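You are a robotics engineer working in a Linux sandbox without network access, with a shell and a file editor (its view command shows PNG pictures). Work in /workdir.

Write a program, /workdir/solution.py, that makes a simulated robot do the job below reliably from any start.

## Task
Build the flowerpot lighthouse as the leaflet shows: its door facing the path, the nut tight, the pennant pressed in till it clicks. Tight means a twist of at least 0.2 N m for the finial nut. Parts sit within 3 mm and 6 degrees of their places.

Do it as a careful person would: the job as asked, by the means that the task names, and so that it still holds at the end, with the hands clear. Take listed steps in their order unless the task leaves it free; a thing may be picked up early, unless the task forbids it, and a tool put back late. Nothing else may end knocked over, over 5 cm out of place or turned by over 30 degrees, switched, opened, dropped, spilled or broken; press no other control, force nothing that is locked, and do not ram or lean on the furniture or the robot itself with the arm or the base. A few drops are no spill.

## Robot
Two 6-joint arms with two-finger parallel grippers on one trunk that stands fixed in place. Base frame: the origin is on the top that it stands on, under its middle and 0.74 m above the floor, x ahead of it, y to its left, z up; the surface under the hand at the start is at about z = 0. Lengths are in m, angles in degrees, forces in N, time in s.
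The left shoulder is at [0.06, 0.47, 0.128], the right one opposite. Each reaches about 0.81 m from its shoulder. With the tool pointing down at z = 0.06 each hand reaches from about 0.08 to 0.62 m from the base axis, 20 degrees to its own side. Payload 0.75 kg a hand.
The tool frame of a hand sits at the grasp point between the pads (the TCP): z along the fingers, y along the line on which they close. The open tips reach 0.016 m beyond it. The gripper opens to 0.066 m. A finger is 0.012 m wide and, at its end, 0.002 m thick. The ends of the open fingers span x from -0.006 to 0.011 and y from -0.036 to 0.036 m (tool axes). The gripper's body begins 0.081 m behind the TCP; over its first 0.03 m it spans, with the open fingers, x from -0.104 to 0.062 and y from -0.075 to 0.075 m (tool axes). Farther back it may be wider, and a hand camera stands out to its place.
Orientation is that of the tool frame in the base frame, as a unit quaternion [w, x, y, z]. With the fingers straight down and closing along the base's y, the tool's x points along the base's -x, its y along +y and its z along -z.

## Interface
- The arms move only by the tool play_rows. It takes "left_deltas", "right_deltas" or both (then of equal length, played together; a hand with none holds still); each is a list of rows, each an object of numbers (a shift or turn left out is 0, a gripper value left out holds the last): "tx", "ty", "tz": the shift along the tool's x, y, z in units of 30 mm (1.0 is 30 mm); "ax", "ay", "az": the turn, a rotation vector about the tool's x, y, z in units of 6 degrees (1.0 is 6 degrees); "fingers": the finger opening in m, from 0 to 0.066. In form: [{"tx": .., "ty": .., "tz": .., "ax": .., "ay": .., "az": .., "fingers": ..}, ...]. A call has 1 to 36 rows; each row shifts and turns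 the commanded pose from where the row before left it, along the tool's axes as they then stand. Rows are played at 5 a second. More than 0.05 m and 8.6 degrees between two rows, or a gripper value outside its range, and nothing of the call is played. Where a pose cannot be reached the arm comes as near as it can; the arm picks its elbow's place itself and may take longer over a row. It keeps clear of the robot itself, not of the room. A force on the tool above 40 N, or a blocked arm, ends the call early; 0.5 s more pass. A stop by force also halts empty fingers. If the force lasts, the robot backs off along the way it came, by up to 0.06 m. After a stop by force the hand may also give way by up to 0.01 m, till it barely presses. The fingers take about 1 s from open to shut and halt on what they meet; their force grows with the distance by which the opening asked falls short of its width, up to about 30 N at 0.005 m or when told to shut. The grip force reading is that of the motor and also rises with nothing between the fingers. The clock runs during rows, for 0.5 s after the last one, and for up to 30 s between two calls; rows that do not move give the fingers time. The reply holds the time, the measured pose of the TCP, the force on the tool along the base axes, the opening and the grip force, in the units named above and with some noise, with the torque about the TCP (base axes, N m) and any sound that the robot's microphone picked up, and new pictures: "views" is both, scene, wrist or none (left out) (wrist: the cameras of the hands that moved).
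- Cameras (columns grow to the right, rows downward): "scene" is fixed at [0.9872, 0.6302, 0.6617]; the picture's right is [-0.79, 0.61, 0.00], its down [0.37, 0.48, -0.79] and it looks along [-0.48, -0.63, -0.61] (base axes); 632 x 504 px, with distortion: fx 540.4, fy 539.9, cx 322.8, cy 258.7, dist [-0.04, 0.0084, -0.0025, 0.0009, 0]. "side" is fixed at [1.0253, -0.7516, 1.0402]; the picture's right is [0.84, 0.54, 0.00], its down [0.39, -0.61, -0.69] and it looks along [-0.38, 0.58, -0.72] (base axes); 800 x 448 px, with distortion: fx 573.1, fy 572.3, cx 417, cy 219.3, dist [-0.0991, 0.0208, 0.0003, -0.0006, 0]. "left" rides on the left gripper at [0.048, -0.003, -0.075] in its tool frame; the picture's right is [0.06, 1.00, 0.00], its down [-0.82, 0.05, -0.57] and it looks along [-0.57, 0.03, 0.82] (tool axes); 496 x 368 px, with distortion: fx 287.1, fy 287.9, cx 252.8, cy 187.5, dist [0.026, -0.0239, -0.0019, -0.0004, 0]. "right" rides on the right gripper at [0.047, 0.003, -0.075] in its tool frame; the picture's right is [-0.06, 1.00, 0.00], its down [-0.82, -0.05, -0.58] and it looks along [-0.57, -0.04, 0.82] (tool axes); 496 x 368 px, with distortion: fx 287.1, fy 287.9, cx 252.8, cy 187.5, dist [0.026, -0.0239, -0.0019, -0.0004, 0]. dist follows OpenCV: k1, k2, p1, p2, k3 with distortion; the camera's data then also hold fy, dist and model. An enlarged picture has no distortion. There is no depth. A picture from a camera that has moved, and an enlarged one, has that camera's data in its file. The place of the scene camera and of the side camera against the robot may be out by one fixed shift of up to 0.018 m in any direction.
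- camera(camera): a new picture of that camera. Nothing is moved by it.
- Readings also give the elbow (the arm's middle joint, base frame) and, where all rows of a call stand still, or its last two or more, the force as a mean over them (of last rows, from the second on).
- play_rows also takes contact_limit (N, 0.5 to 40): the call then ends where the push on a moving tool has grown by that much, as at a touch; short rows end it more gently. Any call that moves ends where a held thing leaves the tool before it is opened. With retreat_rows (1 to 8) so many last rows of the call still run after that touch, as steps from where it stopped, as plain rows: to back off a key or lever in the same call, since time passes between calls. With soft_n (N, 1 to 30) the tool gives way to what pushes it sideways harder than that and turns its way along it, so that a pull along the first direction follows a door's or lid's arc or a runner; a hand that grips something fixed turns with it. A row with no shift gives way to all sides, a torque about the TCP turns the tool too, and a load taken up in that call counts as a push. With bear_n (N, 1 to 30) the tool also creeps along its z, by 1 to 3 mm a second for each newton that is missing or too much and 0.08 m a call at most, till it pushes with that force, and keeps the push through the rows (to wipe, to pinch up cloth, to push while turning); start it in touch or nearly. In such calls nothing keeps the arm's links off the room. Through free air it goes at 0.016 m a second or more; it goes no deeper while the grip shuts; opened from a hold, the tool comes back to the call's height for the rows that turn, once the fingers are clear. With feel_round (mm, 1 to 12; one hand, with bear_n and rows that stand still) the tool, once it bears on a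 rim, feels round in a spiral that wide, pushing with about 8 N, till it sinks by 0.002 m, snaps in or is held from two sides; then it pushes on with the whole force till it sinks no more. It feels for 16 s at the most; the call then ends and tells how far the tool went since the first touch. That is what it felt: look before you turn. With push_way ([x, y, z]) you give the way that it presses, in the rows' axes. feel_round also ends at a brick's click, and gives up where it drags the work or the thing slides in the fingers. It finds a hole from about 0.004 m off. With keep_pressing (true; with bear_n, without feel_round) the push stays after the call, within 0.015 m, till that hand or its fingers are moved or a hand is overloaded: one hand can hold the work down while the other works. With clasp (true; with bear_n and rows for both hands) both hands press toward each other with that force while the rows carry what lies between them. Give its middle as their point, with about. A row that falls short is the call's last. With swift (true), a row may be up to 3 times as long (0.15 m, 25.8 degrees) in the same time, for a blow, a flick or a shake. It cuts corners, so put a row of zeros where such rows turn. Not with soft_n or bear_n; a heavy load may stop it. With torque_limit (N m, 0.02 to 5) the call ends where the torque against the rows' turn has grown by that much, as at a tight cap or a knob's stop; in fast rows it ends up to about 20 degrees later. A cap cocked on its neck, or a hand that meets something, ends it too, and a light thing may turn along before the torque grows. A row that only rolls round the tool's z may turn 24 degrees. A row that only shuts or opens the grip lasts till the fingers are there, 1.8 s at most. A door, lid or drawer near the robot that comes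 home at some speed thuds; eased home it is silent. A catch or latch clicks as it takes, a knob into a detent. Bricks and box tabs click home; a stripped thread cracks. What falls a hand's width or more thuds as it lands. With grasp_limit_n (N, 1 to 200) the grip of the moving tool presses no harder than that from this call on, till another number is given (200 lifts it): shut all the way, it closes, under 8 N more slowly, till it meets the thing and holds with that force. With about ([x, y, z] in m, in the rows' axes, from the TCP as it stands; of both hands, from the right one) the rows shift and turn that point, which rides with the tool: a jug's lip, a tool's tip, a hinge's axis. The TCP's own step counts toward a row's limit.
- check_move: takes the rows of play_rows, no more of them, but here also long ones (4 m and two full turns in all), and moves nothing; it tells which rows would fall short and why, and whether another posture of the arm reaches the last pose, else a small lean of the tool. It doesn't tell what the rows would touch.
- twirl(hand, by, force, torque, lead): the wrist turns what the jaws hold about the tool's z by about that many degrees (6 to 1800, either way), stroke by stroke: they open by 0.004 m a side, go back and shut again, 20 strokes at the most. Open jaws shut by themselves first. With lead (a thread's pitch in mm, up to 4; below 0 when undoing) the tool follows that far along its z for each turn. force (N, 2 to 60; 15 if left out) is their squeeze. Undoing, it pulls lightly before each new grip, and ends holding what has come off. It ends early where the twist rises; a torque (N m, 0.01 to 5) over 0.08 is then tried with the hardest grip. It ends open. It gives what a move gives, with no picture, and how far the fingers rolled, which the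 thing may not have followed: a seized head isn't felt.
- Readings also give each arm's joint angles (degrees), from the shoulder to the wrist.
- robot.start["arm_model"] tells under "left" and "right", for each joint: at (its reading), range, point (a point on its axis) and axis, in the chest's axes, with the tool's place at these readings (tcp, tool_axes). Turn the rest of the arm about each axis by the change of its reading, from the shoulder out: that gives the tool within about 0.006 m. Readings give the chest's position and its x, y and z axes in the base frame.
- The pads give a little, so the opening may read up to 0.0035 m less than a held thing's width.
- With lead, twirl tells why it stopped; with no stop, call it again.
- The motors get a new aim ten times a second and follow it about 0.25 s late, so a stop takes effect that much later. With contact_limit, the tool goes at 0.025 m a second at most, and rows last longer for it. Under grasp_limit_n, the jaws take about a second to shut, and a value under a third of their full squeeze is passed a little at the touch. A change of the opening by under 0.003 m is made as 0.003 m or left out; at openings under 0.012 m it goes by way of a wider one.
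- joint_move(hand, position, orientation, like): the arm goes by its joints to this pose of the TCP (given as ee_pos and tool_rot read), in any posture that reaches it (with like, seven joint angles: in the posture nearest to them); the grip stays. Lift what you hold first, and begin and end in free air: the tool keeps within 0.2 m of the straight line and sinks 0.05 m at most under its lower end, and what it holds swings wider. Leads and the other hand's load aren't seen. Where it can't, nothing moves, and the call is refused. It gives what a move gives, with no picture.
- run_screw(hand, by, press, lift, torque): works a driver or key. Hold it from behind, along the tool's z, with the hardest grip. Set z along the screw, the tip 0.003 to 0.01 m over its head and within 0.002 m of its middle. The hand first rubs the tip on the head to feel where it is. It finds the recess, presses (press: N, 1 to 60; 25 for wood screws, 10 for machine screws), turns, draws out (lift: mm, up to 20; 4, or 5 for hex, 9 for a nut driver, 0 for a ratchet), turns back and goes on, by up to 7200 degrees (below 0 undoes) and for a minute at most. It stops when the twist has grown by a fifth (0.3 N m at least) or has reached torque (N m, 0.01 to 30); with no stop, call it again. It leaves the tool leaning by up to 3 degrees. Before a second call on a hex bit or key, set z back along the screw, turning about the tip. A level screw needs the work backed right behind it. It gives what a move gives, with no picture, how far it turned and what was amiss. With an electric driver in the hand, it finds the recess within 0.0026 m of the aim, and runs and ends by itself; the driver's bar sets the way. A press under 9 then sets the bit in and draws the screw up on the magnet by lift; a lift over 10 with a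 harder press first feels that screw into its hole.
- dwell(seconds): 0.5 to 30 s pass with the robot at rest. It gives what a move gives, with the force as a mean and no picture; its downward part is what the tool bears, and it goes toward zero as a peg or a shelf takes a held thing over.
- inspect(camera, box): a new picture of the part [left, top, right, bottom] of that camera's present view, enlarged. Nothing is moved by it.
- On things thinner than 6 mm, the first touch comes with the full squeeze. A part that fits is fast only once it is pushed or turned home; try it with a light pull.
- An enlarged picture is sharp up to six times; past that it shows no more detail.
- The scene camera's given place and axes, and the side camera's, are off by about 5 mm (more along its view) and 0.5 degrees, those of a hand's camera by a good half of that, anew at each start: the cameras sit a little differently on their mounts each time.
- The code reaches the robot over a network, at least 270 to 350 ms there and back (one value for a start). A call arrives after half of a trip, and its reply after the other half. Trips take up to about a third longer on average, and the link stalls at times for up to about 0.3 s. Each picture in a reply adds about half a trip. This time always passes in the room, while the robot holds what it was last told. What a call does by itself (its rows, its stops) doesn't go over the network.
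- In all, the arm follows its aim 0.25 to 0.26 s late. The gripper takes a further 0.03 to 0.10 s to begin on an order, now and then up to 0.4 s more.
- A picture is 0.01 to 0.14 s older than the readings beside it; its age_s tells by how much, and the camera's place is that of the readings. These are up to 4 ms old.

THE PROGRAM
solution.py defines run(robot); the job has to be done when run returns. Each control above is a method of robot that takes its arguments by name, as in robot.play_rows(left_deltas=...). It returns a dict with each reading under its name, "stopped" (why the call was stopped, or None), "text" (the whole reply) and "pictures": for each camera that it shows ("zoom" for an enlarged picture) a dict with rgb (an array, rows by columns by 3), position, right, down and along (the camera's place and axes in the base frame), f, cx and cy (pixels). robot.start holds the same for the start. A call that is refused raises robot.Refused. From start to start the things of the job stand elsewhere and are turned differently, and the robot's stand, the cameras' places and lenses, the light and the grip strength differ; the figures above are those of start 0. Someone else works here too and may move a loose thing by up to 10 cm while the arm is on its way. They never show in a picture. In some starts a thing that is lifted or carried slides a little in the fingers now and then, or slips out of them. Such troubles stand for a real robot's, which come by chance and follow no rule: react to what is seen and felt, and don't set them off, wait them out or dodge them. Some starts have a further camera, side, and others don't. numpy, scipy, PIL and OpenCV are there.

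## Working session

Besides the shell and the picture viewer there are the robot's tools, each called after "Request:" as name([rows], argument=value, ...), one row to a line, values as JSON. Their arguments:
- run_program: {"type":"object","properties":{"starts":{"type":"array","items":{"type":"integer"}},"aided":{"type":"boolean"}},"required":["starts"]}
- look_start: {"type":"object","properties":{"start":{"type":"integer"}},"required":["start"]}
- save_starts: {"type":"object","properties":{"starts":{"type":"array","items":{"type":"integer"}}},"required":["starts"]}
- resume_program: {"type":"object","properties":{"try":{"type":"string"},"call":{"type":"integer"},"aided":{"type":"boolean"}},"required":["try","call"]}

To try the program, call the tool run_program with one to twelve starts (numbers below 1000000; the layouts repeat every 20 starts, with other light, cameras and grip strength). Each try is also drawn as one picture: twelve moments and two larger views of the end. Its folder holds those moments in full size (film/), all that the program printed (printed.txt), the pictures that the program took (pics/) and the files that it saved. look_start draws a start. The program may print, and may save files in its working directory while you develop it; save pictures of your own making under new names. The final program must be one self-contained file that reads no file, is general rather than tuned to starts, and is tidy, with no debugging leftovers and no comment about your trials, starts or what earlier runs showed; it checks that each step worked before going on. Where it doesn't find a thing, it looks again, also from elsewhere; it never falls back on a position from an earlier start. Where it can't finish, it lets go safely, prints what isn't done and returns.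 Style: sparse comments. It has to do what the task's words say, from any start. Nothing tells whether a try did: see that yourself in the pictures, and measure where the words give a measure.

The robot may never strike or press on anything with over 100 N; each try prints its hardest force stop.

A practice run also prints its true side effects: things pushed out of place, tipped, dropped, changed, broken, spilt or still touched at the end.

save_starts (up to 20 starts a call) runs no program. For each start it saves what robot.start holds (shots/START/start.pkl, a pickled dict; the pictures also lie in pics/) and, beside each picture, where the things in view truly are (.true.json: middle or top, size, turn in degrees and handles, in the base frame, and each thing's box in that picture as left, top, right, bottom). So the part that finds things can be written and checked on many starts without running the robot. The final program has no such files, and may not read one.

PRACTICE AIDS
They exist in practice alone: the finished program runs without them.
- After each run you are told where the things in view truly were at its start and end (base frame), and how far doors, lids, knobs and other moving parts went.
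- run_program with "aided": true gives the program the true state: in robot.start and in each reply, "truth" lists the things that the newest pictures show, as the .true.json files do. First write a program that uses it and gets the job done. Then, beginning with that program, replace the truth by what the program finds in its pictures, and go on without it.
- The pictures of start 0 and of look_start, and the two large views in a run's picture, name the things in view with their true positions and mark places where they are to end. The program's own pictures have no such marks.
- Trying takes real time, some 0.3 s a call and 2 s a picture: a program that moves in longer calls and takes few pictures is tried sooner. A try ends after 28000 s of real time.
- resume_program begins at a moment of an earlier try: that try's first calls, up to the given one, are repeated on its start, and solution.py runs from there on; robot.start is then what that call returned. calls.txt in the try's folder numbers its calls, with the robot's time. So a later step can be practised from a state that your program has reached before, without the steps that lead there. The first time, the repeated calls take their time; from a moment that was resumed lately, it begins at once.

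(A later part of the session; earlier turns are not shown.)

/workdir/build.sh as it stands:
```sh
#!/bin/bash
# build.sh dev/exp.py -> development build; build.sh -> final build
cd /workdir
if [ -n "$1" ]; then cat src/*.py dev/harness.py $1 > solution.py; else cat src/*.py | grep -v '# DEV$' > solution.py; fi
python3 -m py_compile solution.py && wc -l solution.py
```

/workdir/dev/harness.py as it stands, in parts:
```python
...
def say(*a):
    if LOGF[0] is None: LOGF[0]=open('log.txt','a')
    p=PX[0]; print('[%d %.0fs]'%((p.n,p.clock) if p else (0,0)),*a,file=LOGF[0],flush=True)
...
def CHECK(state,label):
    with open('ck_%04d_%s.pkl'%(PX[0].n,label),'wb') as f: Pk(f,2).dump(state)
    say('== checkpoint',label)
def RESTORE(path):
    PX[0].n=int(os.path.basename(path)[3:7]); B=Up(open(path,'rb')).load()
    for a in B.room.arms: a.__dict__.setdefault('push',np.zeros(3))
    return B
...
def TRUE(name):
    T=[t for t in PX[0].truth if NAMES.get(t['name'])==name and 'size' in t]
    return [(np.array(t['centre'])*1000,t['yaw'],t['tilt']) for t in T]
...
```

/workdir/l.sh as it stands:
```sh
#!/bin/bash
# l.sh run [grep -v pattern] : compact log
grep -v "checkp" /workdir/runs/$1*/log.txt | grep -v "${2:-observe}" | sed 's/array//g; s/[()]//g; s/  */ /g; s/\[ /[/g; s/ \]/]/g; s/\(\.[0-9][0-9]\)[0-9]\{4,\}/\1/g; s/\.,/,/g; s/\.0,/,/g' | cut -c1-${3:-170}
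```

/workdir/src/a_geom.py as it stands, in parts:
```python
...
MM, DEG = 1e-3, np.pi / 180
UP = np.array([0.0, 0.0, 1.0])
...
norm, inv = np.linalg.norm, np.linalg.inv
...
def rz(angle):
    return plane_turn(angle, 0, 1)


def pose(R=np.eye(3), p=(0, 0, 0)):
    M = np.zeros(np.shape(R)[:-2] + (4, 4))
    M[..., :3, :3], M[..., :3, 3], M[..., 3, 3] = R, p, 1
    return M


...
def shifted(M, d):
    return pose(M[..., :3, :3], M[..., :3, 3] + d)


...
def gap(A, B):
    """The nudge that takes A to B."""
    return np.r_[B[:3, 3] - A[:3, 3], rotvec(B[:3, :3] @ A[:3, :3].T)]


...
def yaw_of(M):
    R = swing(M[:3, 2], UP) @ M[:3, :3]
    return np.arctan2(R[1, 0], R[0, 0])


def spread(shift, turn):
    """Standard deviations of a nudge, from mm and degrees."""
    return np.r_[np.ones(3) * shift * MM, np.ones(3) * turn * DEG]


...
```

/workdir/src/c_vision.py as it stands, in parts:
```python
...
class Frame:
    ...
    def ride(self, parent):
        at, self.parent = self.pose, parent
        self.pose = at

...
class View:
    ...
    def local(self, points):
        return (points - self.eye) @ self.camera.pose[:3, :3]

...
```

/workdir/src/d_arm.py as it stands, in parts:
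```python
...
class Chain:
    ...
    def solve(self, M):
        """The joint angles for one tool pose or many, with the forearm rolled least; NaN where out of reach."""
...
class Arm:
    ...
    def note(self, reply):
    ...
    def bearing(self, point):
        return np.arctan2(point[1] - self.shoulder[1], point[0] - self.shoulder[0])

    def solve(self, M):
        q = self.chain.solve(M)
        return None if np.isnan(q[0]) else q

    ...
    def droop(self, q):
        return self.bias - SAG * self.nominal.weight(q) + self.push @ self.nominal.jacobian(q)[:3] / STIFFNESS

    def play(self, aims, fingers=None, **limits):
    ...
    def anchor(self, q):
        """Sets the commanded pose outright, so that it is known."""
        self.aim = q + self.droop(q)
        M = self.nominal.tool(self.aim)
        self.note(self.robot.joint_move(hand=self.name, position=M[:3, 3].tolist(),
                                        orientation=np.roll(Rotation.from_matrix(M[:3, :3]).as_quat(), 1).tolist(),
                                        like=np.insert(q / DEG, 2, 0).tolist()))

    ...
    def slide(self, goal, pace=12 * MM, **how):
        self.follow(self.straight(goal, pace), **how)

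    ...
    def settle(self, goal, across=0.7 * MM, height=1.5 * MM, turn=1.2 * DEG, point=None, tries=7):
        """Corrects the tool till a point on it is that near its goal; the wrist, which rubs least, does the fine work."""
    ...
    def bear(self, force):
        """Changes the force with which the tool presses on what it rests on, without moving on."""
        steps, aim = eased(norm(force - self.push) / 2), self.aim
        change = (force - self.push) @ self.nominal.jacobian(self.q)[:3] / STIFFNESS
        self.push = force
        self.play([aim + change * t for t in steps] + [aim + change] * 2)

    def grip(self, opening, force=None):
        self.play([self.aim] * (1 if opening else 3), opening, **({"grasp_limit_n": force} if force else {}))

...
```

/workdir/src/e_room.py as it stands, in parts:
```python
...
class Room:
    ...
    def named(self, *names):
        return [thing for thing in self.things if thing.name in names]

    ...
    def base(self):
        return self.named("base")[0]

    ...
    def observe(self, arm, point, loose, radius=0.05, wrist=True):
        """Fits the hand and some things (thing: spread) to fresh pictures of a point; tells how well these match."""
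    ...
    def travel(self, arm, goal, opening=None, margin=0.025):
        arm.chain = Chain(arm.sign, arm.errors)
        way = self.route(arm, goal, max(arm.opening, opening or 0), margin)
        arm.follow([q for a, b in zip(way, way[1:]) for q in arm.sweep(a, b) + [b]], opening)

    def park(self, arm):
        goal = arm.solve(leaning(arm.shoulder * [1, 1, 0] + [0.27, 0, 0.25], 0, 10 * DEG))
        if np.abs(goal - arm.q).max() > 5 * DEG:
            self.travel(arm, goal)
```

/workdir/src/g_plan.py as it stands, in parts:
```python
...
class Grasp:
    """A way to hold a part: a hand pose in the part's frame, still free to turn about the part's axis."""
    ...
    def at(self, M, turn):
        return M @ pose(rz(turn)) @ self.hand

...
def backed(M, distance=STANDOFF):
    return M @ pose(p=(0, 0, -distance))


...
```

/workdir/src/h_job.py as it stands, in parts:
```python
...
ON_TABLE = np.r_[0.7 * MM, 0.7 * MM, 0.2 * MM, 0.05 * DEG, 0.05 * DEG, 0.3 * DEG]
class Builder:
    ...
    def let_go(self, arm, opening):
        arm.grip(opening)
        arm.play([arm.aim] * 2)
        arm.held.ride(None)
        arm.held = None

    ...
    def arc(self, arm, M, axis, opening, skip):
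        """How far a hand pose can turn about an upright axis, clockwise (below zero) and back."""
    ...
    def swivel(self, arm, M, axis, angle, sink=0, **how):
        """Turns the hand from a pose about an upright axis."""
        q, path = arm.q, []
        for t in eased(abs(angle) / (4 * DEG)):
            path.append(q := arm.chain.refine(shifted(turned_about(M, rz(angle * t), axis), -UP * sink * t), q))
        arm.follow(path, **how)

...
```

Request:
resume_program(try="022_start0", call=724, aided=true)

```text
start 0: the program ran to its end; ended at 1674 s after 64 calls; force stops 0; side effects: light base is still touched; picture: runs/023_start0/film.png
truly, at the start (base frame, m): lighthouse base middle [0.569, -0.017, 0.116], turned -70.0 degrees; large tower pot middle [0.428, -0.25, 0.04], turned 90.0 degrees; medium tower pot middle [0.531, -0.262, 0.036], turned 8.0 degrees; small tower pot middle [0.548, -0.362, 0.032], turned -71.0 degrees; wooden spacer middle [0.616, -0.378, 0.028], turned 159.0 degrees; wooden spacer middle [0.632, -0.295, 0.028], turned 141.0 degrees; gallery saucer middle [0.371, 0.213, 0.016], turned 2.0 degrees; lamp bead middle [0.32, 0.311, 0.011], turned -57.0 degrees; lantern tube middle [0.51, 0.137, 0.021], turned 67.0 degrees; lantern roof middle [0.441, 0.399, 0.015], turned 105.0 degrees; toy hut middle [0.624, 0.353, 0.029], turned 61.0 degrees; toy tree middle [0.559, 0.32, 0.04], turned 108.0 degrees; finial nut middle [0.655, 0.174, 0.017], turned -60.0 degrees; blue pennant middle [0.529, 0.393, 0.013], turned 47.0 degrees; leaflet middle [0.2, -0.083, 0.133], turned 98.0 degrees; ware board middle [0.503, -0.305, 0.005], turned 90.0 degrees
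truly, at the end (base frame, m): lighthouse base middle [0.483, -0.038, 0.116], turned -33.0 degrees; large tower pot middle [0.484, -0.038, 0.055], turned 15.0 degrees; medium tower pot middle [0.483, -0.038, 0.102], turned -82.0 degrees; small tower pot middle [0.483, -0.038, 0.149], turned 53.0 degrees; gallery saucer middle [0.483, -0.038, 0.179], turned -29.0 degrees; lamp bead middle [0.483, -0.038, 0.188], turned 10.0 degrees; lantern tube middle [0.483, -0.039, 0.193], turned 54.0 degrees; lantern roof middle [0.483, -0.038, 0.213], turned -59.0 degrees; toy hut middle [0.624, 0.353, 0.029], turned 61.0 degrees; toy tree middle [0.415, -0.014, 0.043], turned 68.0 degrees; finial nut middle [0.483, -0.038, 0.236], turned -52.0 degrees; blue pennant middle [0.529, 0.393, 0.013], turned 47.0 degrees; leaflet middle [0.2, -0.083, 0.133], turned 98.0 degrees; ware board middle [0.503, -0.305, 0.005], turned 90.0 degrees; ware board middle [0.5, 0.27, 0.012], turned 90.0 degrees
37]
left joints allow a turn about the tool's z of: [210.0, -140.0]
chest position: [0.0001, 0.0001, 0.1279]
chest axes: [[1.0, 0.0, 0.0], [0.0, 1.0, 0.0], [0.0, 0.0, 1.0]]
clock: 1629.7
left_ee_pos: [0.4865, -0.0329, 0.235]
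left_tool_rot: [0.406, 0.235, 0.876, -0.113]
left_ft_force: [0.4, -0.7, 0.2]
left_moment: [-0.25, 0.05, 0.0]
left_opening: 0.0232
left_gripper_force: 30.0
left_joint angles: [55.2, 34.3, 0.0, 51.5, -24.6, 49.8, 33.5]
left_elbow: [0.184, 0.291, 0.342]
right_ee_pos: [0.441, -0.083, 0.0407]
right_tool_rot: [0.269, -0.368, 0.881, 0.128]
right_ft_force: [0.0, 0.1, 0.3]
right_moment: [0.0, 0.0, 0.02]
right_opening: 0.0043
right_gripper_force: 0.0
right_joint angles: [44.8, 25.2, 0.0, 99.0, 5.1, 21.3, -4.7]
right_elbow: [0.1891, -0.342, 0.3737]
left joints allow a turn about the tool's z of: [200.0, -140.0]
chest position: [0.0001, 0.0001, 0.1279]
chest axes: [[1.0, 0.0, 0.0], [0.0, 1.0, 0.0], [0.0, 0.0, 1.0]]
clock: 1647.8
left_ee_pos: [0.4864, -0.033, 0.2347]
left_tool_rot: [0.408, 0.236, 0.875, -0.109]
left_ft_force: [2.6, -2.9, 0.2]
left_moment: [-0.07, -0.1, 0.0]
left_opening: 0.0232
left_gripper_force: 30.5
left_joint angles: [55.4, 34.4, 0.0, 51.5, -25.3, 49.9, 33.8]
left_elbow: [0.1839, 0.29, 0.342]
right_ee_pos: [0.441, -0.083, 0.0406]
right_tool_rot: [0.269, -0.367, 0.881, 0.128]
right_ft_force: [0.1, 0.2, 0.8]
right_moment: [0.0, 0.01, 0.02]
right_opening: 0.0043
right_gripper_force: 0.1
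right_joint angles: [44.8, 25.2, 0.0, 99.0, 5.1, 21.3, -4.7]
right_elbow: [0.1891, -0.342, 0.3737]
left joints allow a turn about the tool's z of: [210.0, -140.0]
chest position: [0.0001, 0.0001, 0.1279]
chest axes: [[1.0, 0.0, 0.0], [0.0, 1.0, 0.0], [0.0, 0.0, 1.0]]
clock: 1666.0
left_ee_pos: [0.489, -0.0344, 0.234]
left_tool_rot: [0.407, 0.233, 0.876, -0.112]
left_ft_force: [2.1, -2.2, 0.8]
left_moment: [-0.11, -0.05, -0.03]
left_opening: 0.0232
left_gripper_force: 30.0
left_joint angles: [55.2, 35.1, 0.0, 50.3, -24.7, 50.1, 33.5]
left_elbow: [0.186, 0.288, 0.339]
right_ee_pos: [0.441, -0.083, 0.0407]
right_tool_rot: [0.269, -0.367, 0.881, 0.128]
right_ft_force: [-0.5, -0.6, 1.3]
right_moment: [0.01, -0.02, -0.01]
right_opening: 0.0043
right_gripper_force: 0.0
right_joint angles: [44.8, 25.2, 0.0, 99.0, 5.1, 21.3, -4.6]
right_elbow: [0.1891, -0.342, 0.3737]
left joints allow a turn about the tool's z of: [200.0, -140.0]
chest position: [0.0001, 0.0001, 0.1279]
chest axes: [[1.0, 0.0, 0.0], [0.0, 1.0, 0.0], [0.0, 0.0, 1.0]]
cpu 16.080628134999998
```

```bash
cd /workdir; ./l.sh 023 observe 330
```

```text
[724 1558s] ['stopped', 'text', 'clock', 'left_ee_pos', 'left_tool_rot', 'left_ft_force', 'left_mean force', 'left_moment', 'left_opening', 'left_gripper_force', 'left_joint angles', 'left_elbow', 'right_ee_pos', 'right_tool_rot', 'right_ft_force', 'right_mean force', 'right_moment', 'right_opening', 'right_gripper_force', 'righ
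[729 1564s] nut [-0.5 0.7 221.5] [[483, -39, 236.], -16, 0] [[483, -39, 116.], -33, 0] [[483, -39, 213.], -47, 0]
[733 1573s] stroke depth 10 -68.0 [-1.9 1.7 0.8] [6. 3. 4.] 0.0249 29.8
[734 1577s] turned [1.2 -0.5 1.3 -0.3 -0.2 0.2] [-0.6 0.9 4.6] [7. 15. 8.] 0.0249 30.1
[735 1581s] turned [1.4 -1. 1.2 -0.4 -0.4 -0.] [2.6 -3.2 1.1] [6. 7. 6.] 0.0232 29.9
[736 1584s] !! [] stopped in row 6 left hand: the torque grew by the amount asked; the commanded pose is now the measured one
[737 1586s] STOP the left arm stopped: stopped in row 6 left hand: the torque grew by the amount asked; the commanded pose is now the measured one [4.2 2.4 1.2 -0.2 -0.1 -46.8] [2.6 -1.8 -1.5] [2. -1. -12.]
[742 1593s] nut [-0.6 0.7 221.5] [[483, -39, 236.], -39, 0] [[483, -39, 116.], -34, 0] [[483, -39, 213.], -55, 0]
[746 1604s] stroke depth 10 -68.0 [-1. 2.2 0.6] [-14. -8. -7.] 0.0235 30.3
[747 1608s] turned [0.5 0.2 1.9 -0.6 -0. 0.4] [2.3 -4.1 2.] [9. 16. 15.] 0.0235 30.5
[748 1609s] !! [] stopped in row 3 left hand: the torque grew by the amount asked; the commanded pose is now the measured one
[749 1610s] STOP the left arm stopped: stopped in row 3 left hand: the torque grew by the amount asked; the commanded pose is now the measured one [0.4 2.5 2.1 -0.5 -0.4 -17.5] [-0.2 0.7 -0.1] [-1. -16. 6.]
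[754 1615s] nut [-0.5 0.6 221.5] [[483, -38, 236.], -52, 0] [[483, -38, 116.], -34, 0] [[483, -39, 213.], -59, 0]
[759 1627s] stroke depth 4 0.0 [3.1 -3.1 1.6] [8. 2. 3.] 0.0232 30.2
[760 1630s] turned [1.2 -0.1 2.3 -0.5 -0.3 0.3] [0.4 -0.7 0.2] [-25. 5. 0.] 0.0232 30.0
[761 1631s] turned [1.3 -0.2 2.2 -0.4 -0.3 0.2] [2.7 -3.8 1.2] [-6. 14. 10.] 0.0232 30.4
[762 1633s] turned [1.3 -0.2 2.1 -0.4 -0.3 0.1] [3.2 -2.6 0.8] [-20. 5. 10.] 0.0232 29.5
[763 1635s] turned [1.3 -0.2 2.1 -0.5 -0.3 0.] [2.6 -1.5 2.9] [-26. 3. 12.] 0.0232 30.0
[768 1639s] nut [-0.5 0.6 221.5] [[483, -38, 236.], -52, 0] [[483, -38, 116.], -33, 0] [[483, -39, 213.], -58, 0]
[770 1646s] stroke depth 4 0.0 [1.1 -1.4 0.4] [1. -6. 0.] 0.0232 30.5
[771 1648s] turned [1.1 -0.4 2.2 -0.1 -0.7 -0.2] [2.6 -2.9 0.2] [-7. -10. 0.] 0.0232 30.5
[772 1650s] turned [1.1 -0.5 2.2 -0.1 -0.7 -0.2] [0.6 0.2 -0.7] [-8. -7. -8.] 0.0232 29.7
[773 1651s] turned [1. -0.5 2.3 -0. -0.7 -0.1] [1.4 -0.4 0.2] [-10. -23. 4.] 0.0232 30.2
[774 1653s] turned [0.9 -0.4 2.3 -0.1 -0.5 -0.1] [0.2 0.1 -0.1] [-8. -22. 8.] 0.0232 29.7
[779 1657s] nut [-0.3 0.6 221.5] [[483, -38, 236.], -52, 0] [[483, -38, 116.], -33, 0] [[483, -39, 213.], -58, 0]
[781 1664s] stroke depth 0 0.0 [1.2 0.4 0.2] [-2. -13. 1.] 0.0232 30.1
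[782 1666s] turned [1.5 -0.3 3.4 -0.3 -0.4 0.1] [2.1 -2.2 0.8] [-11. -5. -3.] 0.0232 30.0
[783 1668s] turned [1.6 -0.3 3.3 -0.2 -0.4 -0.1] [3.2 -2.4 1.5] [4. -9. 8.] 0.0232 29.8
[784 1669s] turned [1.6 -0.3 3.3 -0.2 -0.4 -0.1] [2.7 -2.6 1.4] [5. -7. 8.] 0.0232 29.8
[785 1671s] turned [1.7 -0.2 3.3 -0.2 -0.4 -0.1] [2.8 -2.7 0.2] [7. -8. 8.] 0.0232 30.0
[788 1673s] nut [-0.3 0.6 221.5] [[483, -38, 236.], -52, 0] [[483, -38, 116.], -33, 0] [[483, -38, 213.], -59, 0]
```

```bash
cd /workdir; head -60 runs/023_start0/printed.txt; grep steady runs/022_start0/log.txt
```

```text
clock: 1577.4
left_ee_pos: [0.4826, -0.0312, 0.2396]
left_tool_rot: [0.403, 0.245, 0.874, -0.118]
left_ft_force: [-0.6, 0.9, 4.6]
left_moment: [0.07, 0.15, 0.08]
left_opening: 0.0249
left_gripper_force: 30.1
left_joint angles: [55.1, 33.2, 0.0, 52.5, -23.0, 49.6, 31.5]
left_elbow: [0.1829, 0.2951, 0.3471]
right_ee_pos: [0.4406, -0.0833, 0.0405]
right_tool_rot: [0.268, -0.367, 0.882, 0.129]
right_ft_force: [0.3, 0.5, 12.9]
right_moment: [0.01, -0.08, -0.05]
right_opening: 0.0043
right_gripper_force: 0.1
right_joint angles: [44.8, 25.2, 0.0, 99.1, 5.4, 21.3, -4.8]
right_elbow: [0.1891, -0.342, 0.3737]
left joints allow a turn about the tool's z of: [200.0, -140.0]
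chest position: [0.0001, 0.0001, 0.1279]
chest axes: [[1.0, 0.0, 0.0003], [0.0, 1.0, -0.0001], [-0.0003, 0.0001, 1.0]]
clock: 1607.5
left_ee_pos: [0.4819, -0.0306, 0.2404]
left_tool_rot: [0.406, 0.232, 0.877, -0.114]
left_ft_force: [2.3, -4.1, 2.0]
left_moment: [0.09, 0.16, 0.15]
left_opening: 0.0235
left_gripper_force: 30.5
left_joint angles: [55.6, 33.3, 0.0, 52.3, -24.9, 50.3, 34.2]
left_elbow: [0.181, 0.293, 0.3459]
right_ee_pos: [0.4409, -0.0832, 0.0406]
right_tool_rot: [0.268, -0.368, 0.881, 0.127]
right_ft_force: [-0.1, 0.5, -0.6]
right_moment: [0.0, -0.01, 0.02]
right_opening: 0.0043
right_gripper_force: 0.1
right_joint angles: [44.8, 25.2, 0.0, 99.0, 5.1, 21.3, -4.7]
right_elbow: [0.1891, -0.342, 0.3737]
left joints allow a turn about the tool's z of: [210.0, -140.0]
chest position: [0.0001, 0.0001, 0.1279]
chest axes: [[1.0, 0.0, 0.0], [0.0, 1.0, 0.0], [0.0, 0.0, 1.0]]
clock: 1629.7
left_ee_pos: [0.4865, -0.0329, 0.235]
left_tool_rot: [0.406, 0.235, 0.876, -0.113]
left_ft_force: [0.4, -0.7, 0.2]
left_moment: [-0.25, 0.05, 0.0]
left_opening: 0.0232
left_gripper_force: 30.0
left_joint angles: [55.2, 34.3, 0.0, 51.5, -24.6, 49.8, 33.5]
left_elbow: [0.184, 0.291, 0.342]
right_ee_pos: [0.441, -0.083, 0.0407]
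right_tool_rot: [0.269, -0.368, 0.881, 0.128]
right_ft_force: [0.0, 0.1, 0.3]
right_moment: [0.0, 0.0, 0.02]
right_opening: 0.0043
right_gripper_force: 0.0
right_joint angles: [44.8, 25.2, 0.0, 99.0, 5.1, 21.3, -4.7]
right_elbow: [0.1891, -0.342, 0.3737]
left joints allow a turn about the tool's z of: [200.0, -140.0]
chest position: [0.0001, 0.0001, 0.1279]
chest axes: [[1.0, 0.0, 0.0], [0.0, 1.0, 0.0], [0.0, 0.0, 1.0]]
[579 1190s] steady [ 3.5  2.4 10.3] [434.1 -73.3  42.4] [44.8 25.3 99.1  5.4 20.9 -4.9]
```

```bash
cd /workdir; cat > dev/e9.py <<'EOF'
def dev_main(robot):
    B=RESTORE('/workdir/runs/022_start0/ck_0724_n14.pkl'); room=B.room; arm,other=room.arms; nut=room.named('nut')[0]; base=room.base
    def look():
        base.pose=pose(rz(yaw_of(base.pose)),base.pose[:3,3]); nut.local=pose(p=UP*nut.local[2,3])
        room.observe(arm,nut.middle-UP*0.02,{base:ON_TABLE*2,nut:np.r_[.4*MM,.4*MM,1*MM,.001,.001,.01]},0.06,False)
    def tr():
        robot.camera(camera='scene'); return [TRUE(n)[0][1] for n in('nut','roof','medium','large','base')]
    g=Grasp('nut',10,26,50,0,8)
    def centred(): return g.at(pose(p=nut.pose[:3,3]),yaw_of(arm.hand.pose@inv(g.hand)))
    def stroke(way,lim):
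        arm.grip(0.038); arm.slide(centred())
        M=centred(); axis=nut.pose[:3,3].copy(); ends=B.arc(arm,M,axis,0.04,[nut]); B.swivel(arm,M,axis,ends[way<0])
        look(); M=centred(); arm.settle(M,0.8*MM,1.5*MM,2*DEG,tries=3); arm.grip(0,200); axis=nut.pose[:3,3].copy(); ang=B.arc(arm,M,axis,0.04,[nut])[way>0]; t0=tr()
        stop=False
        try: B.swivel(arm,M,axis,ang,learn=0,**({'torque_limit':lim} if lim else {}))
        except Trouble as e:
            stop=True; other.note(robot.last); other.aim=other.q; other.push=np.zeros(3); other.play([other.q+other.droop(other.q)]); other.bear(-UP*10)
        say('stroke lim',lim,'asked',round(ang/DEG),'hand',round(gap(M,arm.hand.pose)[5]/DEG),'STOP' if stop else '',t0,'->',tr(),arm.force,arm.moment*100,arm.opening,other.force)
        return stop
    stroke(1,None); stroke(1,None)
    for lim in (0.1,0.15,0.2,0.2,0.25,0.25,0.3,0.3,0.4,0.4,None,None,None):
        for k in range(2):
            if stroke(-1,lim) or not lim: break
    arm.grip(0.038)
EOF
./build.sh dev/e9.py
```

```text
1417 solution.py
```

Request:
resume_program(try="022_start0", call=724, aided=true)

```text
start 0: the program ran to its end; ended at 2088 s after 265 calls; force stops 0; side effects: light base is still touched; picture: runs/024_start0/film.png
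truly, at the start (base frame, m): lighthouse base middle [0.569, -0.017, 0.116], turned -70.0 degrees; large tower pot middle [0.428, -0.25, 0.04], turned 90.0 degrees; medium tower pot middle [0.531, -0.262, 0.036], turned 8.0 degrees; small tower pot middle [0.548, -0.362, 0.032], turned -71.0 degrees; wooden spacer middle [0.616, -0.378, 0.028], turned 159.0 degrees; wooden spacer middle [0.632, -0.295, 0.028], turned 141.0 degrees; gallery saucer middle [0.371, 0.213, 0.016], turned 2.0 degrees; lamp bead middle [0.32, 0.311, 0.011], turned -57.0 degrees; lantern tube middle [0.51, 0.137, 0.021], turned 67.0 degrees; lantern roof middle [0.441, 0.399, 0.015], turned 105.0 degrees; toy hut middle [0.624, 0.353, 0.029], turned 61.0 degrees; toy tree middle [0.559, 0.32, 0.04], turned 108.0 degrees; finial nut middle [0.655, 0.174, 0.017], turned -60.0 degrees; blue pennant middle [0.529, 0.393, 0.013], turned 47.0 degrees; leaflet middle [0.2, -0.083, 0.133], turned 98.0 degrees; ware board middle [0.503, -0.305, 0.005], turned 90.0 degrees
truly, at the end (base frame, m): lighthouse base middle [0.458, -0.035, 0.116], turned -50.0 degrees; large tower pot middle [0.458, -0.036, 0.055], turned -2.0 degrees; medium tower pot middle [0.458, -0.035, 0.102], turned -109.0 degrees; small tower pot middle [0.458, -0.035, 0.149], turned 19.0 degrees; gallery saucer middle [0.457, -0.035, 0.179], turned -63.0 degrees; lamp bead middle [0.457, -0.035, 0.188], turned -13.0 degrees; lantern tube middle [0.457, -0.036, 0.193], turned 19.0 degrees; lantern roof middle [0.458, -0.036, 0.213], turned -94.0 degrees; toy hut middle [0.624, 0.353, 0.029], turned 61.0 degrees; toy tree middle [0.399, 0.007, 0.043], turned 50.0 degrees; finial nut middle [0.458, -0.035, 0.236], turned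 -102.0 degrees; blue pennant middle [0.529, 0.393, 0.013], turned 47.0 degrees; leaflet middle [0.2, -0.083, 0.133], turned 98.0 degrees; ware board middle [0.503, -0.305, 0.005], turned 90.0 degrees; ware board middle [0.5, 0.27, 0.012], turned 90.0 degrees
cpu 49.677056429000004
```

```bash
cd /workdir; ./l.sh 024 'observe\|!! \[\]' 330
```

```text
[736 1584s] stroke lim None asked 68 hand 67 [-16, -47, -76, 15, -33.0] -> [51, -40, -73, 15, -33.0] [-1.8 2.4 1.3] [5. -14. -6.] 0.0232 [3.5 2.4 10.3]
[748 1610s] stroke lim None asked 72 hand 71 [51, -41, -74, 15, -33.0] -> [122, -41, -73, 15, -33.0] [-2.1 2.6 1.2] [2. 5. 1.] 0.0249 [3.5 2.4 10.3]
[760 1634s] stroke lim 0.1 asked -68 hand -68 [122, -41, -73, 15, -33.0] -> [56, -41, -74, 15, -33.0] [-1.5 2. -1.1] [-9. -10. 4.] 0.0249 [3.5 2.4 10.3]
[775 1664s] stroke lim 0.1 asked -68 hand -38 STOP [51, -41, -74, 15, -33.0] -> [14, -43, -75, 15, -33.0] [5.9 -6.7 -3.3] [7. 7. -6.] 0.0232 [0.8 1. 4.]
[790 1694s] stroke lim 0.15 asked -68 hand -38 STOP [13, -43, -75, 15, -33.0] -> [-31, -48, -76, 16, -33.0] [1.4 -0.4 0.3] [18. -22. 9.] 0.0232 [-0.3 0.1 2.2]
[801 1719s] stroke lim 0.2 asked -72 hand -71 [-31, -48, -76, 16, -33.0] -> [-59, -56, -81, 16, -33.0] [-2.7 1.8 -0.4] [11. 15. 17.] 0.0235 [-0.3 0.1 2.2]
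[816 1747s] stroke lim 0.2 asked -68 hand -23 STOP [-59, -56, -80, 16, -33.0] -> [-61, -57, -81, 16, -33.0] [0.4 -0.3 0.2] [25. -12. -1.] 0.0232 [0.9 0.3 0.8]
[831 1773s] stroke lim 0.2 asked -68 hand -21 STOP [-60, -57, -81, 16, -33.0] -> [-61, -57, -81, 16, -33.0] [-0.4 1.3 1.1] [-21. -5. -7.] 0.0232 [0.7 0.6 1.5]
[846 1798s] stroke lim 0.25 asked -72 hand -27 STOP [-61, -57, -81, 16, -33.0] -> [-62, -58, -81, 16, -33.0] [2.2 -1.9 -0.4] [22. -13. 8.] 0.0232 [0.8 0.6 0.5]
[858 1824s] stroke lim 0.25 asked -68 hand -67 [-62, -57, -81, 16, -32.0] -> [-65, -60, -82, 16, -33.0] [-3.2 -1. -1.7] [-12. -7. 14.] 0.0136 [0.8 0.6 0.5]
[873 1851s] stroke lim 0.25 asked -72 hand -3 STOP [-65, -60, -82, 16, -33.0] -> [-64, -59, -81, 17, -31.0] [0.2 -0.8 2.] [29. 5. 14.] 0.0249 [0. 0.9 0.3]
[885 1875s] stroke lim 0.3 asked -72 hand -71 [-64, -59, -81, 17, -32.0] -> [-68, -62, -84, 15, -33.0] [-0.9 -0.1 2.1] [0. 3. -4.] 0.0142 [0. 0.9 0.3]
[900 1905s] stroke lim 0.3 asked -72 hand -35 STOP [-68, -63, -84, 15, -33.0] -> [-71, -65, -86, 14, -34.0] [1.2 -2.6 1.2] [25. 6. -6.] 0.0232 [0.1 1.4 0.8]
[912 1930s] stroke lim 0.3 asked -72 hand -71 [-71, -65, -86, 14, -34.0] -> [-77, -71, -89, 13, -35.0] [-3.5 2.7 -1.6] [-3. -7. 10.] 0.0249 [0.1 1.4 0.8]
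[924 1957s] stroke lim 0.3 asked -72 hand -71 [-77, -71, -89, 13, -35.0] -> [-84, -77, -93, 12, -36.0] [-4.8 2.5 -0.8] [-11. 6. 18.] 0.0249 [0.1 1.4 0.8]
[939 1985s] stroke lim 0.4 asked -72 hand -8 STOP [-84, -76, -93, 12, -36.0] -> [-86, -78, -95, 11, -37.0] [-1.7 0.2 3.5] [16. 17. 11.] 0.0235 [0.4 0.2 0.6]
[953 2008s] stroke lim 0.4 asked -72 hand -9 STOP [-86, -78, -94, 11, -37.0] -> [-88, -80, -96, 10, -39.0] [1.3 -1.5 -0.2] [-5. -11. 18.] 0.0232 [2.4 0.5 1.1]
[964 2030s] stroke lim None asked -72 hand -72 [-88, -80, -96, 10, -39.0] -> [-101, -93, -108, -1, -49.0] [-5.9 0.6 -1.9] [-12. 2. 12.] 0.0212 [2.4 0.5 1.1]
[976 2058s] stroke lim None asked -72 hand -72 [-101, -93, -108, -1, -49.0] -> [-102, -94, -109, -2, -50.0] [-0.4 -5.8 1.1] [9. 16. 6.] 0.0084 [2.4 0.5 1.1]
[988 2085s] stroke lim None asked -72 hand -72 [-102, -94, -109, -2, -50.0] -> [-103, -94, -109, -2, -51.0] [-1.2 -3.5 1.5] [-1. -2. 13.] 0.0081 [2.4 0.5 1.1]
```

```bash
cd /workdir; cat > dev/e10.py <<'EOF'
def dev_main(robot):
    B=RESTORE('/workdir/runs/022_start0/ck_0724_n14.pkl'); room=B.room; left,arm=room.arms; nut=room.named('nut')[0]; base=room.base
    def look(a,s=2):
        base.pose=pose(rz(yaw_of(base.pose)),base.pose[:3,3]); nut.local=pose(p=UP*nut.local[2,3])
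        room.observe(a,nut.middle-UP*0.06,{base:ON_TABLE*s},0.14,False)
    def tr():
        robot.camera(camera='scene'); return [TRUE(n)[0][1] for n in('nut','roof','medium','large','base')],TRUE('base')[0]
    left.grip(0.04); left.slide(backed(left.hand.pose)); room.park(left)
    arm.bear(np.zeros(3)); arm.slide(shifted(backed(arm.hand.pose,0.03),UP*0.02))
    g=Grasp('nut',10,26,38,0,10); G=g.at(pose(p=nut.pose[:3,3]),arm.bearing(nut.middle)-10*DEG); say('q',arm.chain.solve(G)/DEG)
    room.travel(arm,arm.solve(backed(G)),0.042); room.observe(arm,nut.middle,{base:ON_TABLE},0.07); G=g.at(pose(p=nut.pose[:3,3]),arm.bearing(nut.middle)-10*DEG)
    arm.slide(G); arm.settle(G,1*MM,2*MM,2*DEG); arm.grip(0,200); base.ride(arm.hand); arm.held=base; z0=arm.hand.pose[2,3]
    arm.bear(UP*7)
    for k in range(5):
        arm.slide(shifted(arm.hand.pose,UP*(z0+0.012-arm.hand.pose[2,3])),4*MM); say('lift',(arm.hand.pose[2,3]-z0)/MM,arm.force,arm.opening)
        if arm.hand.pose[2,3]>z0+0.006: break
    say(tr())
    goal=pose(rz(-3*DEG),(0.408,-0.104,0.010))
    arm.slide(goal@inv(base.local),8*MM); say(tr())
    arm.slide(shifted(arm.hand.pose,UP*(z0-arm.hand.pose[2,3])),3*MM,learn=0); arm.bear(np.zeros(3)); arm.bias*=0
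    B.let_go(arm,0.042); arm.slide(backed(arm.hand.pose,0.04)); t=tr(); say(t)
    base.pose=pose(rz(t[0][-1]*DEG),np.r_[t[1][0][:2]*MM,0]); look(arm,3); say('base',base.pose[:3,3]/MM)
    g=Grasp('nut',6,26,0,0,10)
    G=g.at(pose(p=nut.pose[:3,3]),arm.bearing(nut.middle)); G=shifted(G,(nut.pose[:3,3]-G[:3,3])*[1,1,0]); say('q',arm.chain.solve(G)/DEG,arm.chain.solve(backed(G,0.03))/DEG)
    arm.slide(backed(G,0.025)); room.observe(arm,nut.middle,{base:ON_TABLE},0.07,False); G=shifted(G,(nut.pose[:3,3]-G[:3,3])*[1,1,0])
    arm.slide(G); arm.settle(G,0.7*MM,1.5*MM,1.5*DEG); say('at',gap(G,arm.hand.pose)/spread(1,1),tr()); CHECK(B,'vertical')
    for tq in (0.1,0.15,0.2,0.2,0.25,0.3,0.4):
        r=robot.twirl(hand='right',by=200,force=20,torque=tq,lead=1.25); arm.note(r)
        say('twirl',tq,[l for l in r['text'].split('\n') if not l.startswith(('left','right','chest','clock'))],{k:v for k,v in r.items() if k not in('text','pictures','truth') and not k.startswith(('left','chest'))},tr())
EOF
./build.sh dev/e10.py
```

```text
1422 solution.py
```

Request:
resume_program(try="022_start0", call=724, aided=true)

```text
start 0: the program ran to its end; ended at 1707 s after 55 calls; force stops 0; side effects: light nut is still touched; picture: runs/025_start0/film.png
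truly, at the start (base frame, m): lighthouse base middle [0.569, -0.017, 0.116], turned -70.0 degrees; large tower pot middle [0.428, -0.25, 0.04], turned 90.0 degrees; medium tower pot middle [0.531, -0.262, 0.036], turned 8.0 degrees; small tower pot middle [0.548, -0.362, 0.032], turned -71.0 degrees; wooden spacer middle [0.616, -0.378, 0.028], turned 159.0 degrees; wooden spacer middle [0.632, -0.295, 0.028], turned 141.0 degrees; gallery saucer middle [0.371, 0.213, 0.016], turned 2.0 degrees; lamp bead middle [0.32, 0.311, 0.011], turned -57.0 degrees; lantern tube middle [0.51, 0.137, 0.021], turned 67.0 degrees; lantern roof middle [0.441, 0.399, 0.015], turned 105.0 degrees; toy hut middle [0.624, 0.353, 0.029], turned 61.0 degrees; toy tree middle [0.559, 0.32, 0.04], turned 108.0 degrees; finial nut middle [0.655, 0.174, 0.017], turned -60.0 degrees; blue pennant middle [0.529, 0.393, 0.013], turned 47.0 degrees; leaflet middle [0.2, -0.083, 0.133], turned 98.0 degrees; ware board middle [0.503, -0.305, 0.005], turned 90.0 degrees
truly, at the end (base frame, m): lighthouse base middle [0.413, -0.074, 0.116], turned -20.0 degrees; large tower pot middle [0.414, -0.074, 0.055], turned 29.0 degrees; medium tower pot middle [0.413, -0.074, 0.102], turned -64.0 degrees; small tower pot middle [0.414, -0.074, 0.149], turned 73.0 degrees; gallery saucer middle [0.413, -0.074, 0.179], turned -8.0 degrees; lamp bead middle [0.414, -0.074, 0.188], turned 20.0 degrees; lantern tube middle [0.414, -0.074, 0.193], turned 75.0 degrees; lantern roof middle [0.414, -0.074, 0.213], turned -37.0 degrees; toy hut middle [0.624, 0.353, 0.029], turned 61.0 degrees; toy tree middle [0.341, -0.067, 0.043], turned 81.0 degrees; finial nut middle [0.413, -0.074, 0.236], turned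 -11.0 degrees; blue pennant middle [0.529, 0.393, 0.013], turned 47.0 degrees; tea towel middle [0.317, 0.554, 0.018], its own corners [[0.324, 0.54, 0.001], [0.37, 0.646, 0.005], [0.362, 0.639, 0.014], [0.209, 0.478, 0.001]], 30% lying open; leaflet middle [0.194, -0.084, 0.133], turned 97.0 degrees; ware board middle [0.503, -0.305, 0.005], turned 90.0 degrees; ware board middle [0.5, 0.27, 0.012], turned 90.0 degrees
cpu 8.303698975000001
```

```bash
cd /workdir; ./l.sh 025 'observe' 900
```

```text
[729 1575s] q [46.5 24.5 61.1 -5.2 57.6 12.]
[742 1602s] lift 9.95 [-3. -2.8 -11.3] 0.0249
[743 1602s] [-16, -47, -76, 15, -33.0], [487, -37, 126.], -33, 0
[745 1608s] [-1, -32, -62, 29, -19.0], [412, -86, 121.], -19, 5
[751 1619s] [-1, -32, -62, 30, -19.0], [413, -75, 116.], -19, 0
[753 1619s] base [412.9 -75.5 1.1]
[753 1619s] q [nan nan nan nan nan nan] [nan nan nan nan nan nan]
[765 1647s] at [-2.8 -2.6 -6.2 0.9 -0.7 0.] [-1, -34, -62, 30, -19.0], [413, -75, 116.], -19, 0
[766 1662s] !! [] the twist at the wrist rose to the torque asked for
[767 1662s] twirl 0.1 ['fingers rolled: 0.0', 'strokes: 2', 'stopped: the twist at the wrist rose to the torque asked for'] {'stopped': 'the twist at the wrist rose to the torque asked for', 'clock': 1661.7, 'right_ee_pos': [0.4043, -0.0809, 0.2428], 'right_tool_rot': [-0.012, -0.094, 0.995, 0.021], 'right_ft_force': [-2.6, -1.5, 0.2], 'right_mean force': [-1.53, -1.89, -0.91], 'right_moment': [0.02, -0.02, 0.0], 'right_opening': 0.0374, 'right_gripper_force': 0.1, 'right_joint angles': [47.5, 45.4, 0, 15.4, 3, 118.5, 38.1], 'right_elbow': [0.233, -0.282, 0.2958], 'fingers rolled': 0, 'strokes': 2} [-12, -36, -63, 30, -19.0], [413, -75, 116.], -19, 0
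[768 1692s] !! [] the grip shut on nothing
[769 1692s] twirl 0.15 ['fingers rolled: 12.0', 'strokes: 2', 'stopped: the grip shut on nothing'] {'stopped': 'the grip shut on nothing', 'clock': 1692.1, 'right_ee_pos': [0.3953, -0.0705, 0.2367], 'right_tool_rot': [-0.027, 0.224, 0.974, 0.024], 'right_ft_force': [2.6, 4, 1.6], 'right_mean force': [2.5, 3.65, 2.14], 'right_moment': [0.04, 0.03, -0.02], 'right_opening': 0, 'right_gripper_force': 20.7, 'right_joint angles': [48.4, 42.1, 0, 23.3, 4.4, 113.6, 76.2], 'right_elbow': [0.2229, -0.2868, 0.3111], 'fingers rolled': 12, 'strokes': 2} [-11, -37, -64, 29, -20.0], [413, -74, 116.], -20, 0
[770 1695s] !! [] the jaws are shut, and hold nothing
[771 1695s] twirl 0.2 ['fingers rolled: 0.0', 'strokes: 0', 'stopped: the jaws are shut, and hold nothing'] {'stopped': 'the jaws are shut, and hold nothing', 'clock': 1695, 'right_ee_pos': [0.395, -0.0714, 0.2377], 'right_tool_rot': [-0.027, 0.224, 0.974, 0.023], 'right_ft_force': [-0.1, 0.4, -1.5], 'right_mean force': [-1.08, -0.93, -0.84], 'right_moment': [0.03, -0.01, -0.01], 'right_opening': 0, 'right_gripper_force': 21.2, 'right_joint angles': [48.4, 42, 0, 23.2, 4.4, 113.9, 76.2], 'right_elbow': [0.2229, -0.2868, 0.3111], 'fingers rolled': 0, 'strokes': 0} [-11, -37, -64, 29, -20.0], [413, -74, 116.], -20, 0
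[772 1698s] !! [] the jaws are shut, and hold nothing
[773 1698s] twirl 0.2 ['fingers rolled: 0.0', 'strokes: 0', 'stopped: the jaws are shut, and hold nothing'] {'stopped': 'the jaws are shut, and hold nothing', 'clock': 1697.9, 'right_ee_pos': [0.3952, -0.0716, 0.2382], 'right_tool_rot': [-0.027, 0.225, 0.974, 0.024], 'right_ft_force': [-0.1, -0.7, -0.2], 'right_mean force': [-0.8, -0.78, -0.83], 'right_moment': [0.06, 0.02, 0.0], 'right_opening': 0, 'right_gripper_force': 20.8, 'right_joint angles': [48.4, 42, 0, 23.1, 4.4, 113.9, 76.2], 'right_elbow': [0.2229, -0.2868, 0.3111], 'fingers rolled': 0, 'strokes': 0} [-11, -37, -64, 29, -20.0], [413, -74, 116.], -20, 0
[774 1701s] !! [] the jaws are shut, and hold nothing
[775 1701s] twirl 0.25 ['fingers rolled: 0.0', 'strokes: 0', 'stopped: the jaws are shut, and hold nothing'] {'stopped': 'the jaws are shut, and hold nothing', 'clock': 1700.8, 'right_ee_pos': [0.3952, -0.0717, 0.2386], 'right_tool_rot': [-0.027, 0.225, 0.974, 0.025], 'right_ft_force': [-0.6, 0.1, -0.8], 'right_mean force': [-0.56, -0.35, -0.65], 'right_moment': [0, 0.01, 0.0], 'right_opening': 0, 'right_gripper_force': 20.9, 'right_joint angles': [48.4, 42, 0, 23, 4.4, 113.9, 76.2], 'right_elbow': [0.2229, -0.2868, 0.3111], 'fingers rolled': 0, 'strokes': 0} [-11, -37, -64, 29, -20.0], [413, -74, 116.], -20, 0
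[776 1704s] !! [] the jaws are shut, and hold nothing
[777 1704s] twirl 0.3 ['fingers rolled: 0.0', 'strokes: 0', 'stopped: the jaws are shut, and hold nothing'] {'stopped': 'the jaws are shut, and hold nothing', 'clock': 1703.7, 'right_ee_pos': [0.3953, -0.0718, 0.239], 'right_tool_rot': [-0.027, 0.225, 0.974, 0.025], 'right_ft_force': [-0.9, -0.8, -1.0], 'right_mean force': [-0.4, -0.15, -0.4], 'right_moment': [0.01, 0.06, 0.0], 'right_opening': 0, 'right_gripper_force': 21, 'right_joint angles': [48.3, 42, 0, 22.9, 4.4, 114, 76.2], 'right_elbow': [0.2229, -0.2868, 0.3111], 'fingers rolled': 0, 'strokes': 0} [-11, -37, -64, 29, -20.0], [413, -74, 116.], -20, 0
[778 1707s] !! [] the jaws are shut, and hold nothing
[779 1707s] twirl 0.4 ['fingers rolled: 0.0', 'strokes: 0', 'stopped: the jaws are shut, and hold nothing'] {'stopped': 'the jaws are shut, and hold nothing', 'clock': 1706.6, 'right_ee_pos': [0.3954, -0.0717, 0.2392], 'right_tool_rot': [-0.027, 0.225, 0.974, 0.025], 'right_ft_force': [-0.7, -0.2, -0.9], 'right_mean force': [-0.82, 0.29, -0.41], 'right_moment': [0.02, -0.01, 0.01], 'right_opening': 0, 'right_gripper_force': 20.7, 'right_joint angles': [48.3, 42, 0, 22.9, 4.4, 114, 76.2], 'right_elbow': [0.2229, -0.2868, 0.3111], 'fingers rolled': 0, 'strokes': 0} [-11, -37, -64, 29, -20.0], [413, -74, 116.], -20, 0
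```

```bash
cd /workdir; python3 - <<'EOF'
s=open('dev/e10.py').read()
s=s.replace("z0+0.012-arm","z0+0.024-arm").replace("z0+0.006","z0+0.018").replace("goal=pose(rz(-3*DEG),(0.408,-0.104,0.010))","arm.slide(pose(rz(-45*DEG),(0.49,-0.17,0.024))@inv(base.local),10*MM); goal=pose(rz(-60*DEG),(0.475,-0.30,0.024))")
s=s.replace("UP*(z0-arm.hand.pose[2,3])","UP*(z0+0.008-arm.hand.pose[2,3])").replace("np.r_[t[1][0][:2]*MM,0]","np.r_[t[1][0][:2]*MM,0.009]")
i=s.index("    g=Grasp('nut',6,26,0,0,10)")
s=s[:i]+'''    g=Grasp('nut',6,26,0,0,10)
    def centre():
        G=g.at(pose(p=nut.pose[:3,3]),arm.bearing(nut.middle)); return shifted(G,(nut.pose[:3,3]-G[:3,3])*[1,1,0])
    arm.slide(shifted(arm.hand.pose,UP*0.02)); arm.slide(backed(centre(),0.035)); room.observe(arm,nut.middle,{base:ON_TABLE*2},0.07,True)
    for tq in (0.1,0.15,0.2,0.2,0.25,0.3,0.4,0.6):
        G=centre(); arm.slide(G); arm.settle(G,0.7*MM,1.5*MM,1.5*DEG); room.observe(arm,nut.middle,{base:ON_TABLE},0.07,False); G=centre(); arm.settle(G,0.7*MM,1.5*MM,1.5*DEG); say('at',gap(G,arm.hand.pose)/spread(1,1),tr())
        if tq==0.1: CHECK(B,'vertical')
        r=robot.twirl(hand='right',by=200,force=20,torque=tq,lead=1.25); arm.note(r)
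        say('twirl',tq,[l for l in r['text'].split('\\n') if not l.startswith(('left','right','chest','clock'))],r['right_moment'],r['right_opening'],gap(G,arm.hand.pose)/spread(1,1),tr())
        arm.grip(0.042); arm.anchor(arm.solve(backed(centre(),0.035)))
'''
open('dev/e10.py','w').write(s)
EOF
./build.sh dev/e10.py
```

```text
1425 solution.py
```

Request:
resume_program(try="022_start0", call=724, aided=true)

```text
start 0: the program ran to its end; ended at 1924 s after 125 calls; force stops 0; side effects: none; picture: runs/026_start0/film.png
truly, at the start (base frame, m): lighthouse base middle [0.569, -0.017, 0.116], turned -70.0 degrees; large tower pot middle [0.428, -0.25, 0.04], turned 90.0 degrees; medium tower pot middle [0.531, -0.262, 0.036], turned 8.0 degrees; small tower pot middle [0.548, -0.362, 0.032], turned -71.0 degrees; wooden spacer middle [0.616, -0.378, 0.028], turned 159.0 degrees; wooden spacer middle [0.632, -0.295, 0.028], turned 141.0 degrees; gallery saucer middle [0.371, 0.213, 0.016], turned 2.0 degrees; lamp bead middle [0.32, 0.311, 0.011], turned -57.0 degrees; lantern tube middle [0.51, 0.137, 0.021], turned 67.0 degrees; lantern roof middle [0.441, 0.399, 0.015], turned 105.0 degrees; toy hut middle [0.624, 0.353, 0.029], turned 61.0 degrees; toy tree middle [0.559, 0.32, 0.04], turned 108.0 degrees; finial nut middle [0.655, 0.174, 0.017], turned -60.0 degrees; blue pennant middle [0.529, 0.393, 0.013], turned 47.0 degrees; leaflet middle [0.2, -0.083, 0.133], turned 98.0 degrees; ware board middle [0.503, -0.305, 0.005], turned 90.0 degrees
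truly, at the end (base frame, m): lighthouse base middle [0.491, -0.295, 0.121], turned -108.0 degrees; large tower pot middle [0.49, -0.298, 0.06], turned -60.0 degrees; medium tower pot middle [0.491, -0.295, 0.107], turned -155.0 degrees; small tower pot middle [0.491, -0.293, 0.154], turned -19.0 degrees; gallery saucer middle [0.491, -0.291, 0.184], turned -100.0 degrees; lamp bead middle [0.492, -0.29, 0.193], turned -55.0 degrees; lantern tube middle [0.491, -0.291, 0.198], turned -17.0 degrees; lantern roof middle [0.492, -0.29, 0.218], turned -129.0 degrees; toy hut middle [0.624, 0.353, 0.029], turned 61.0 degrees; toy tree middle [0.495, -0.226, 0.044], turned -7.0 degrees; finial nut middle [0.492, -0.288, 0.241], turned -124.0 degrees; blue pennant middle [0.529, 0.393, 0.013], turned 47.0 degrees; tea towel middle [0.317, 0.554, 0.018], its own corners [[0.324, 0.54, 0.001], [0.37, 0.646, 0.005], [0.362, 0.639, 0.014], [0.209, 0.478, 0.001]], 30% lying open; ware board middle [0.471, -0.459, 0.005], turned 86.0 degrees; ware board middle [0.5, 0.27, 0.012], turned 90.0 degrees; leaflet middle [0.2, -0.083, 0.133], turned 98.0 degrees
cpu 25.25062032
```

```bash
cd /workdir; ./l.sh 026 'observe\|!!' 400
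```

```text
[729 1575s] q [46.5 24.5 61.1 -5.2 57.6 12.]
[741 1602s] lift 23.10 [-2.6 -2.6 -11.6] 0.0249
[742 1602s] [-16, -47, -76, 15, -33.0], [487, -38, 139.], -33, 1
[745 1612s] [-57, -86, -115, -23, -72.0], [479, -301, 135.], -72, 1
[751 1624s] [-57, -86, -115, -23, -72.0], [480, -297, 121.], -72, 3
[753 1624s] base [479.6 -303.8 6.4]
[763 1642s] at [0.2 0.3 -0.2 -0. 1. 0.3] [-57, -86, -115, -23, -72.0], [480, -297, 121.], -72, 3
[765 1658s] twirl 0.1 ['fingers rolled: 8.0', 'strokes: 2', 'stopped: the twist at the wrist rose to the torque asked for'] [0.02, 0, -0.02] 0.0386 [0.4 2. 1.8 -0.5 1.3 -14.9] [-60, -85, -114, -23, -71.0], [479, -297, 121.], -71, 3
[773 1668s] at [-0.4 -0.5 -0.1 -0.2 -0. -0.2] [-60, -85, -114, -23, -71.0], [479, -297, 121.], -71, 3
[775 1684s] twirl 0.15 ['fingers rolled: 8.0', 'strokes: 2', 'stopped: the twist at the wrist rose to the torque asked for'] [0.06, 0.03, -0.04] 0.0397 [-1.2 2.1 0.9 0.1 -0.1 -19.5] [-64, -84, -113, -21, -70.0], [478, -296, 121.], -70, 3
[783 1697s] at [0.3 -0.5 0.1 0.2 -0.2 0.] [-64, -84, -113, -21, -70.0], [478, -296, 121.], -70, 3
[785 1712s] twirl 0.2 ['fingers rolled: 19.0', 'strokes: 2', 'stopped: the twist at the wrist rose to the torque asked for'] [0.03, 0.02, -0.02] 0.0397 [-1.2 2.8 1.7 -0.1 0.3 -31.6] [-71, -86, -114, -22, -70.0], [479, -295, 121.], -70, 3
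[794 1726s] at [-0.3 0.5 1. 0.3 -0. -0.1] [-71, -86, -114, -22, -70.0], [479, -295, 121.], -70, 3
[796 1770s] twirl 0.2 ['fingers rolled: 79.0', 'strokes: 2', 'stopped: the grip shut on nothing'] [0, 0, -0.02] 0.0 [1.2 12.8 2.1 0.6 1.3 -93.1] [-91, -99, -127, -33, -82.0], [482, -302, 121.], -82, 3
[803 1782s] at [-0.4 0.1 -0.1 -0.5 -0.5 0.] [-91, -99, -127, -33, -82.0], [482, -302, 121.], -82, 3
[805 1796s] twirl 0.25 ['fingers rolled: 5.0', 'strokes: 2', 'stopped: the twist at the wrist rose to the torque asked for'] [-0.04, 0.02, -0.04] 0.0371 [0.9 -3.5 2.7 -0.8 -0.7 -11.7] [-92, -101, -127, -33, -82.0], [482, -301, 121.], -82, 3
[814 1809s] at [-0.2 -0.4 0.8 -0.2 0.4 -0.1] [-92, -101, -127, -33, -82.0], [482, -301, 121.], -82, 3
[816 1842s] twirl 0.3 ['fingers rolled: 86.0', 'strokes: 3', 'stopped: the twist at the wrist rose to the torque asked for'] [0.01, 0.03, 0.02] 0.0574 [5. -3.1 0.9 -0.8 -0. 25.1] [-110, -115, -141, -46, -95.0], [481, -304, 121.], -95, 3
[831 1866s] at [-0.4 0.1 0.8 0.1 -0.2 -0.] [-110, -115, -141, -46, -95.0], [481, -304, 121.], -95, 3
[833 1883s] twirl 0.4 ['fingers rolled: 78.0', 'strokes: 3', 'stopped: the twist at the wrist rose to the torque asked for'] [-0.01, 0, -0.02] 0.0394 [8.2 6.4 4.9 0.6 0.3 -80.3] [-121, -126, -151, -56, -105.0], [487, -298, 121.], -105, 3
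[845 1902s] at [0.5 -0.1 0.5 0.2 -0.7 0.2] [-121, -126, -151, -56, -105.0], [487, -298, 121.], -105, 3
[847 1920s] twirl 0.6 ['fingers rolled: 37.0', 'strokes: 1', 'stopped: the grip shut on nothing'] [-0.04, 0.06, 0.0] 0.0 [3.6 -7.4 3. -0.3 0.1 16.] [-124, -129, -155, -60, -108.0], [492, -294, 121.], -108, 3
```

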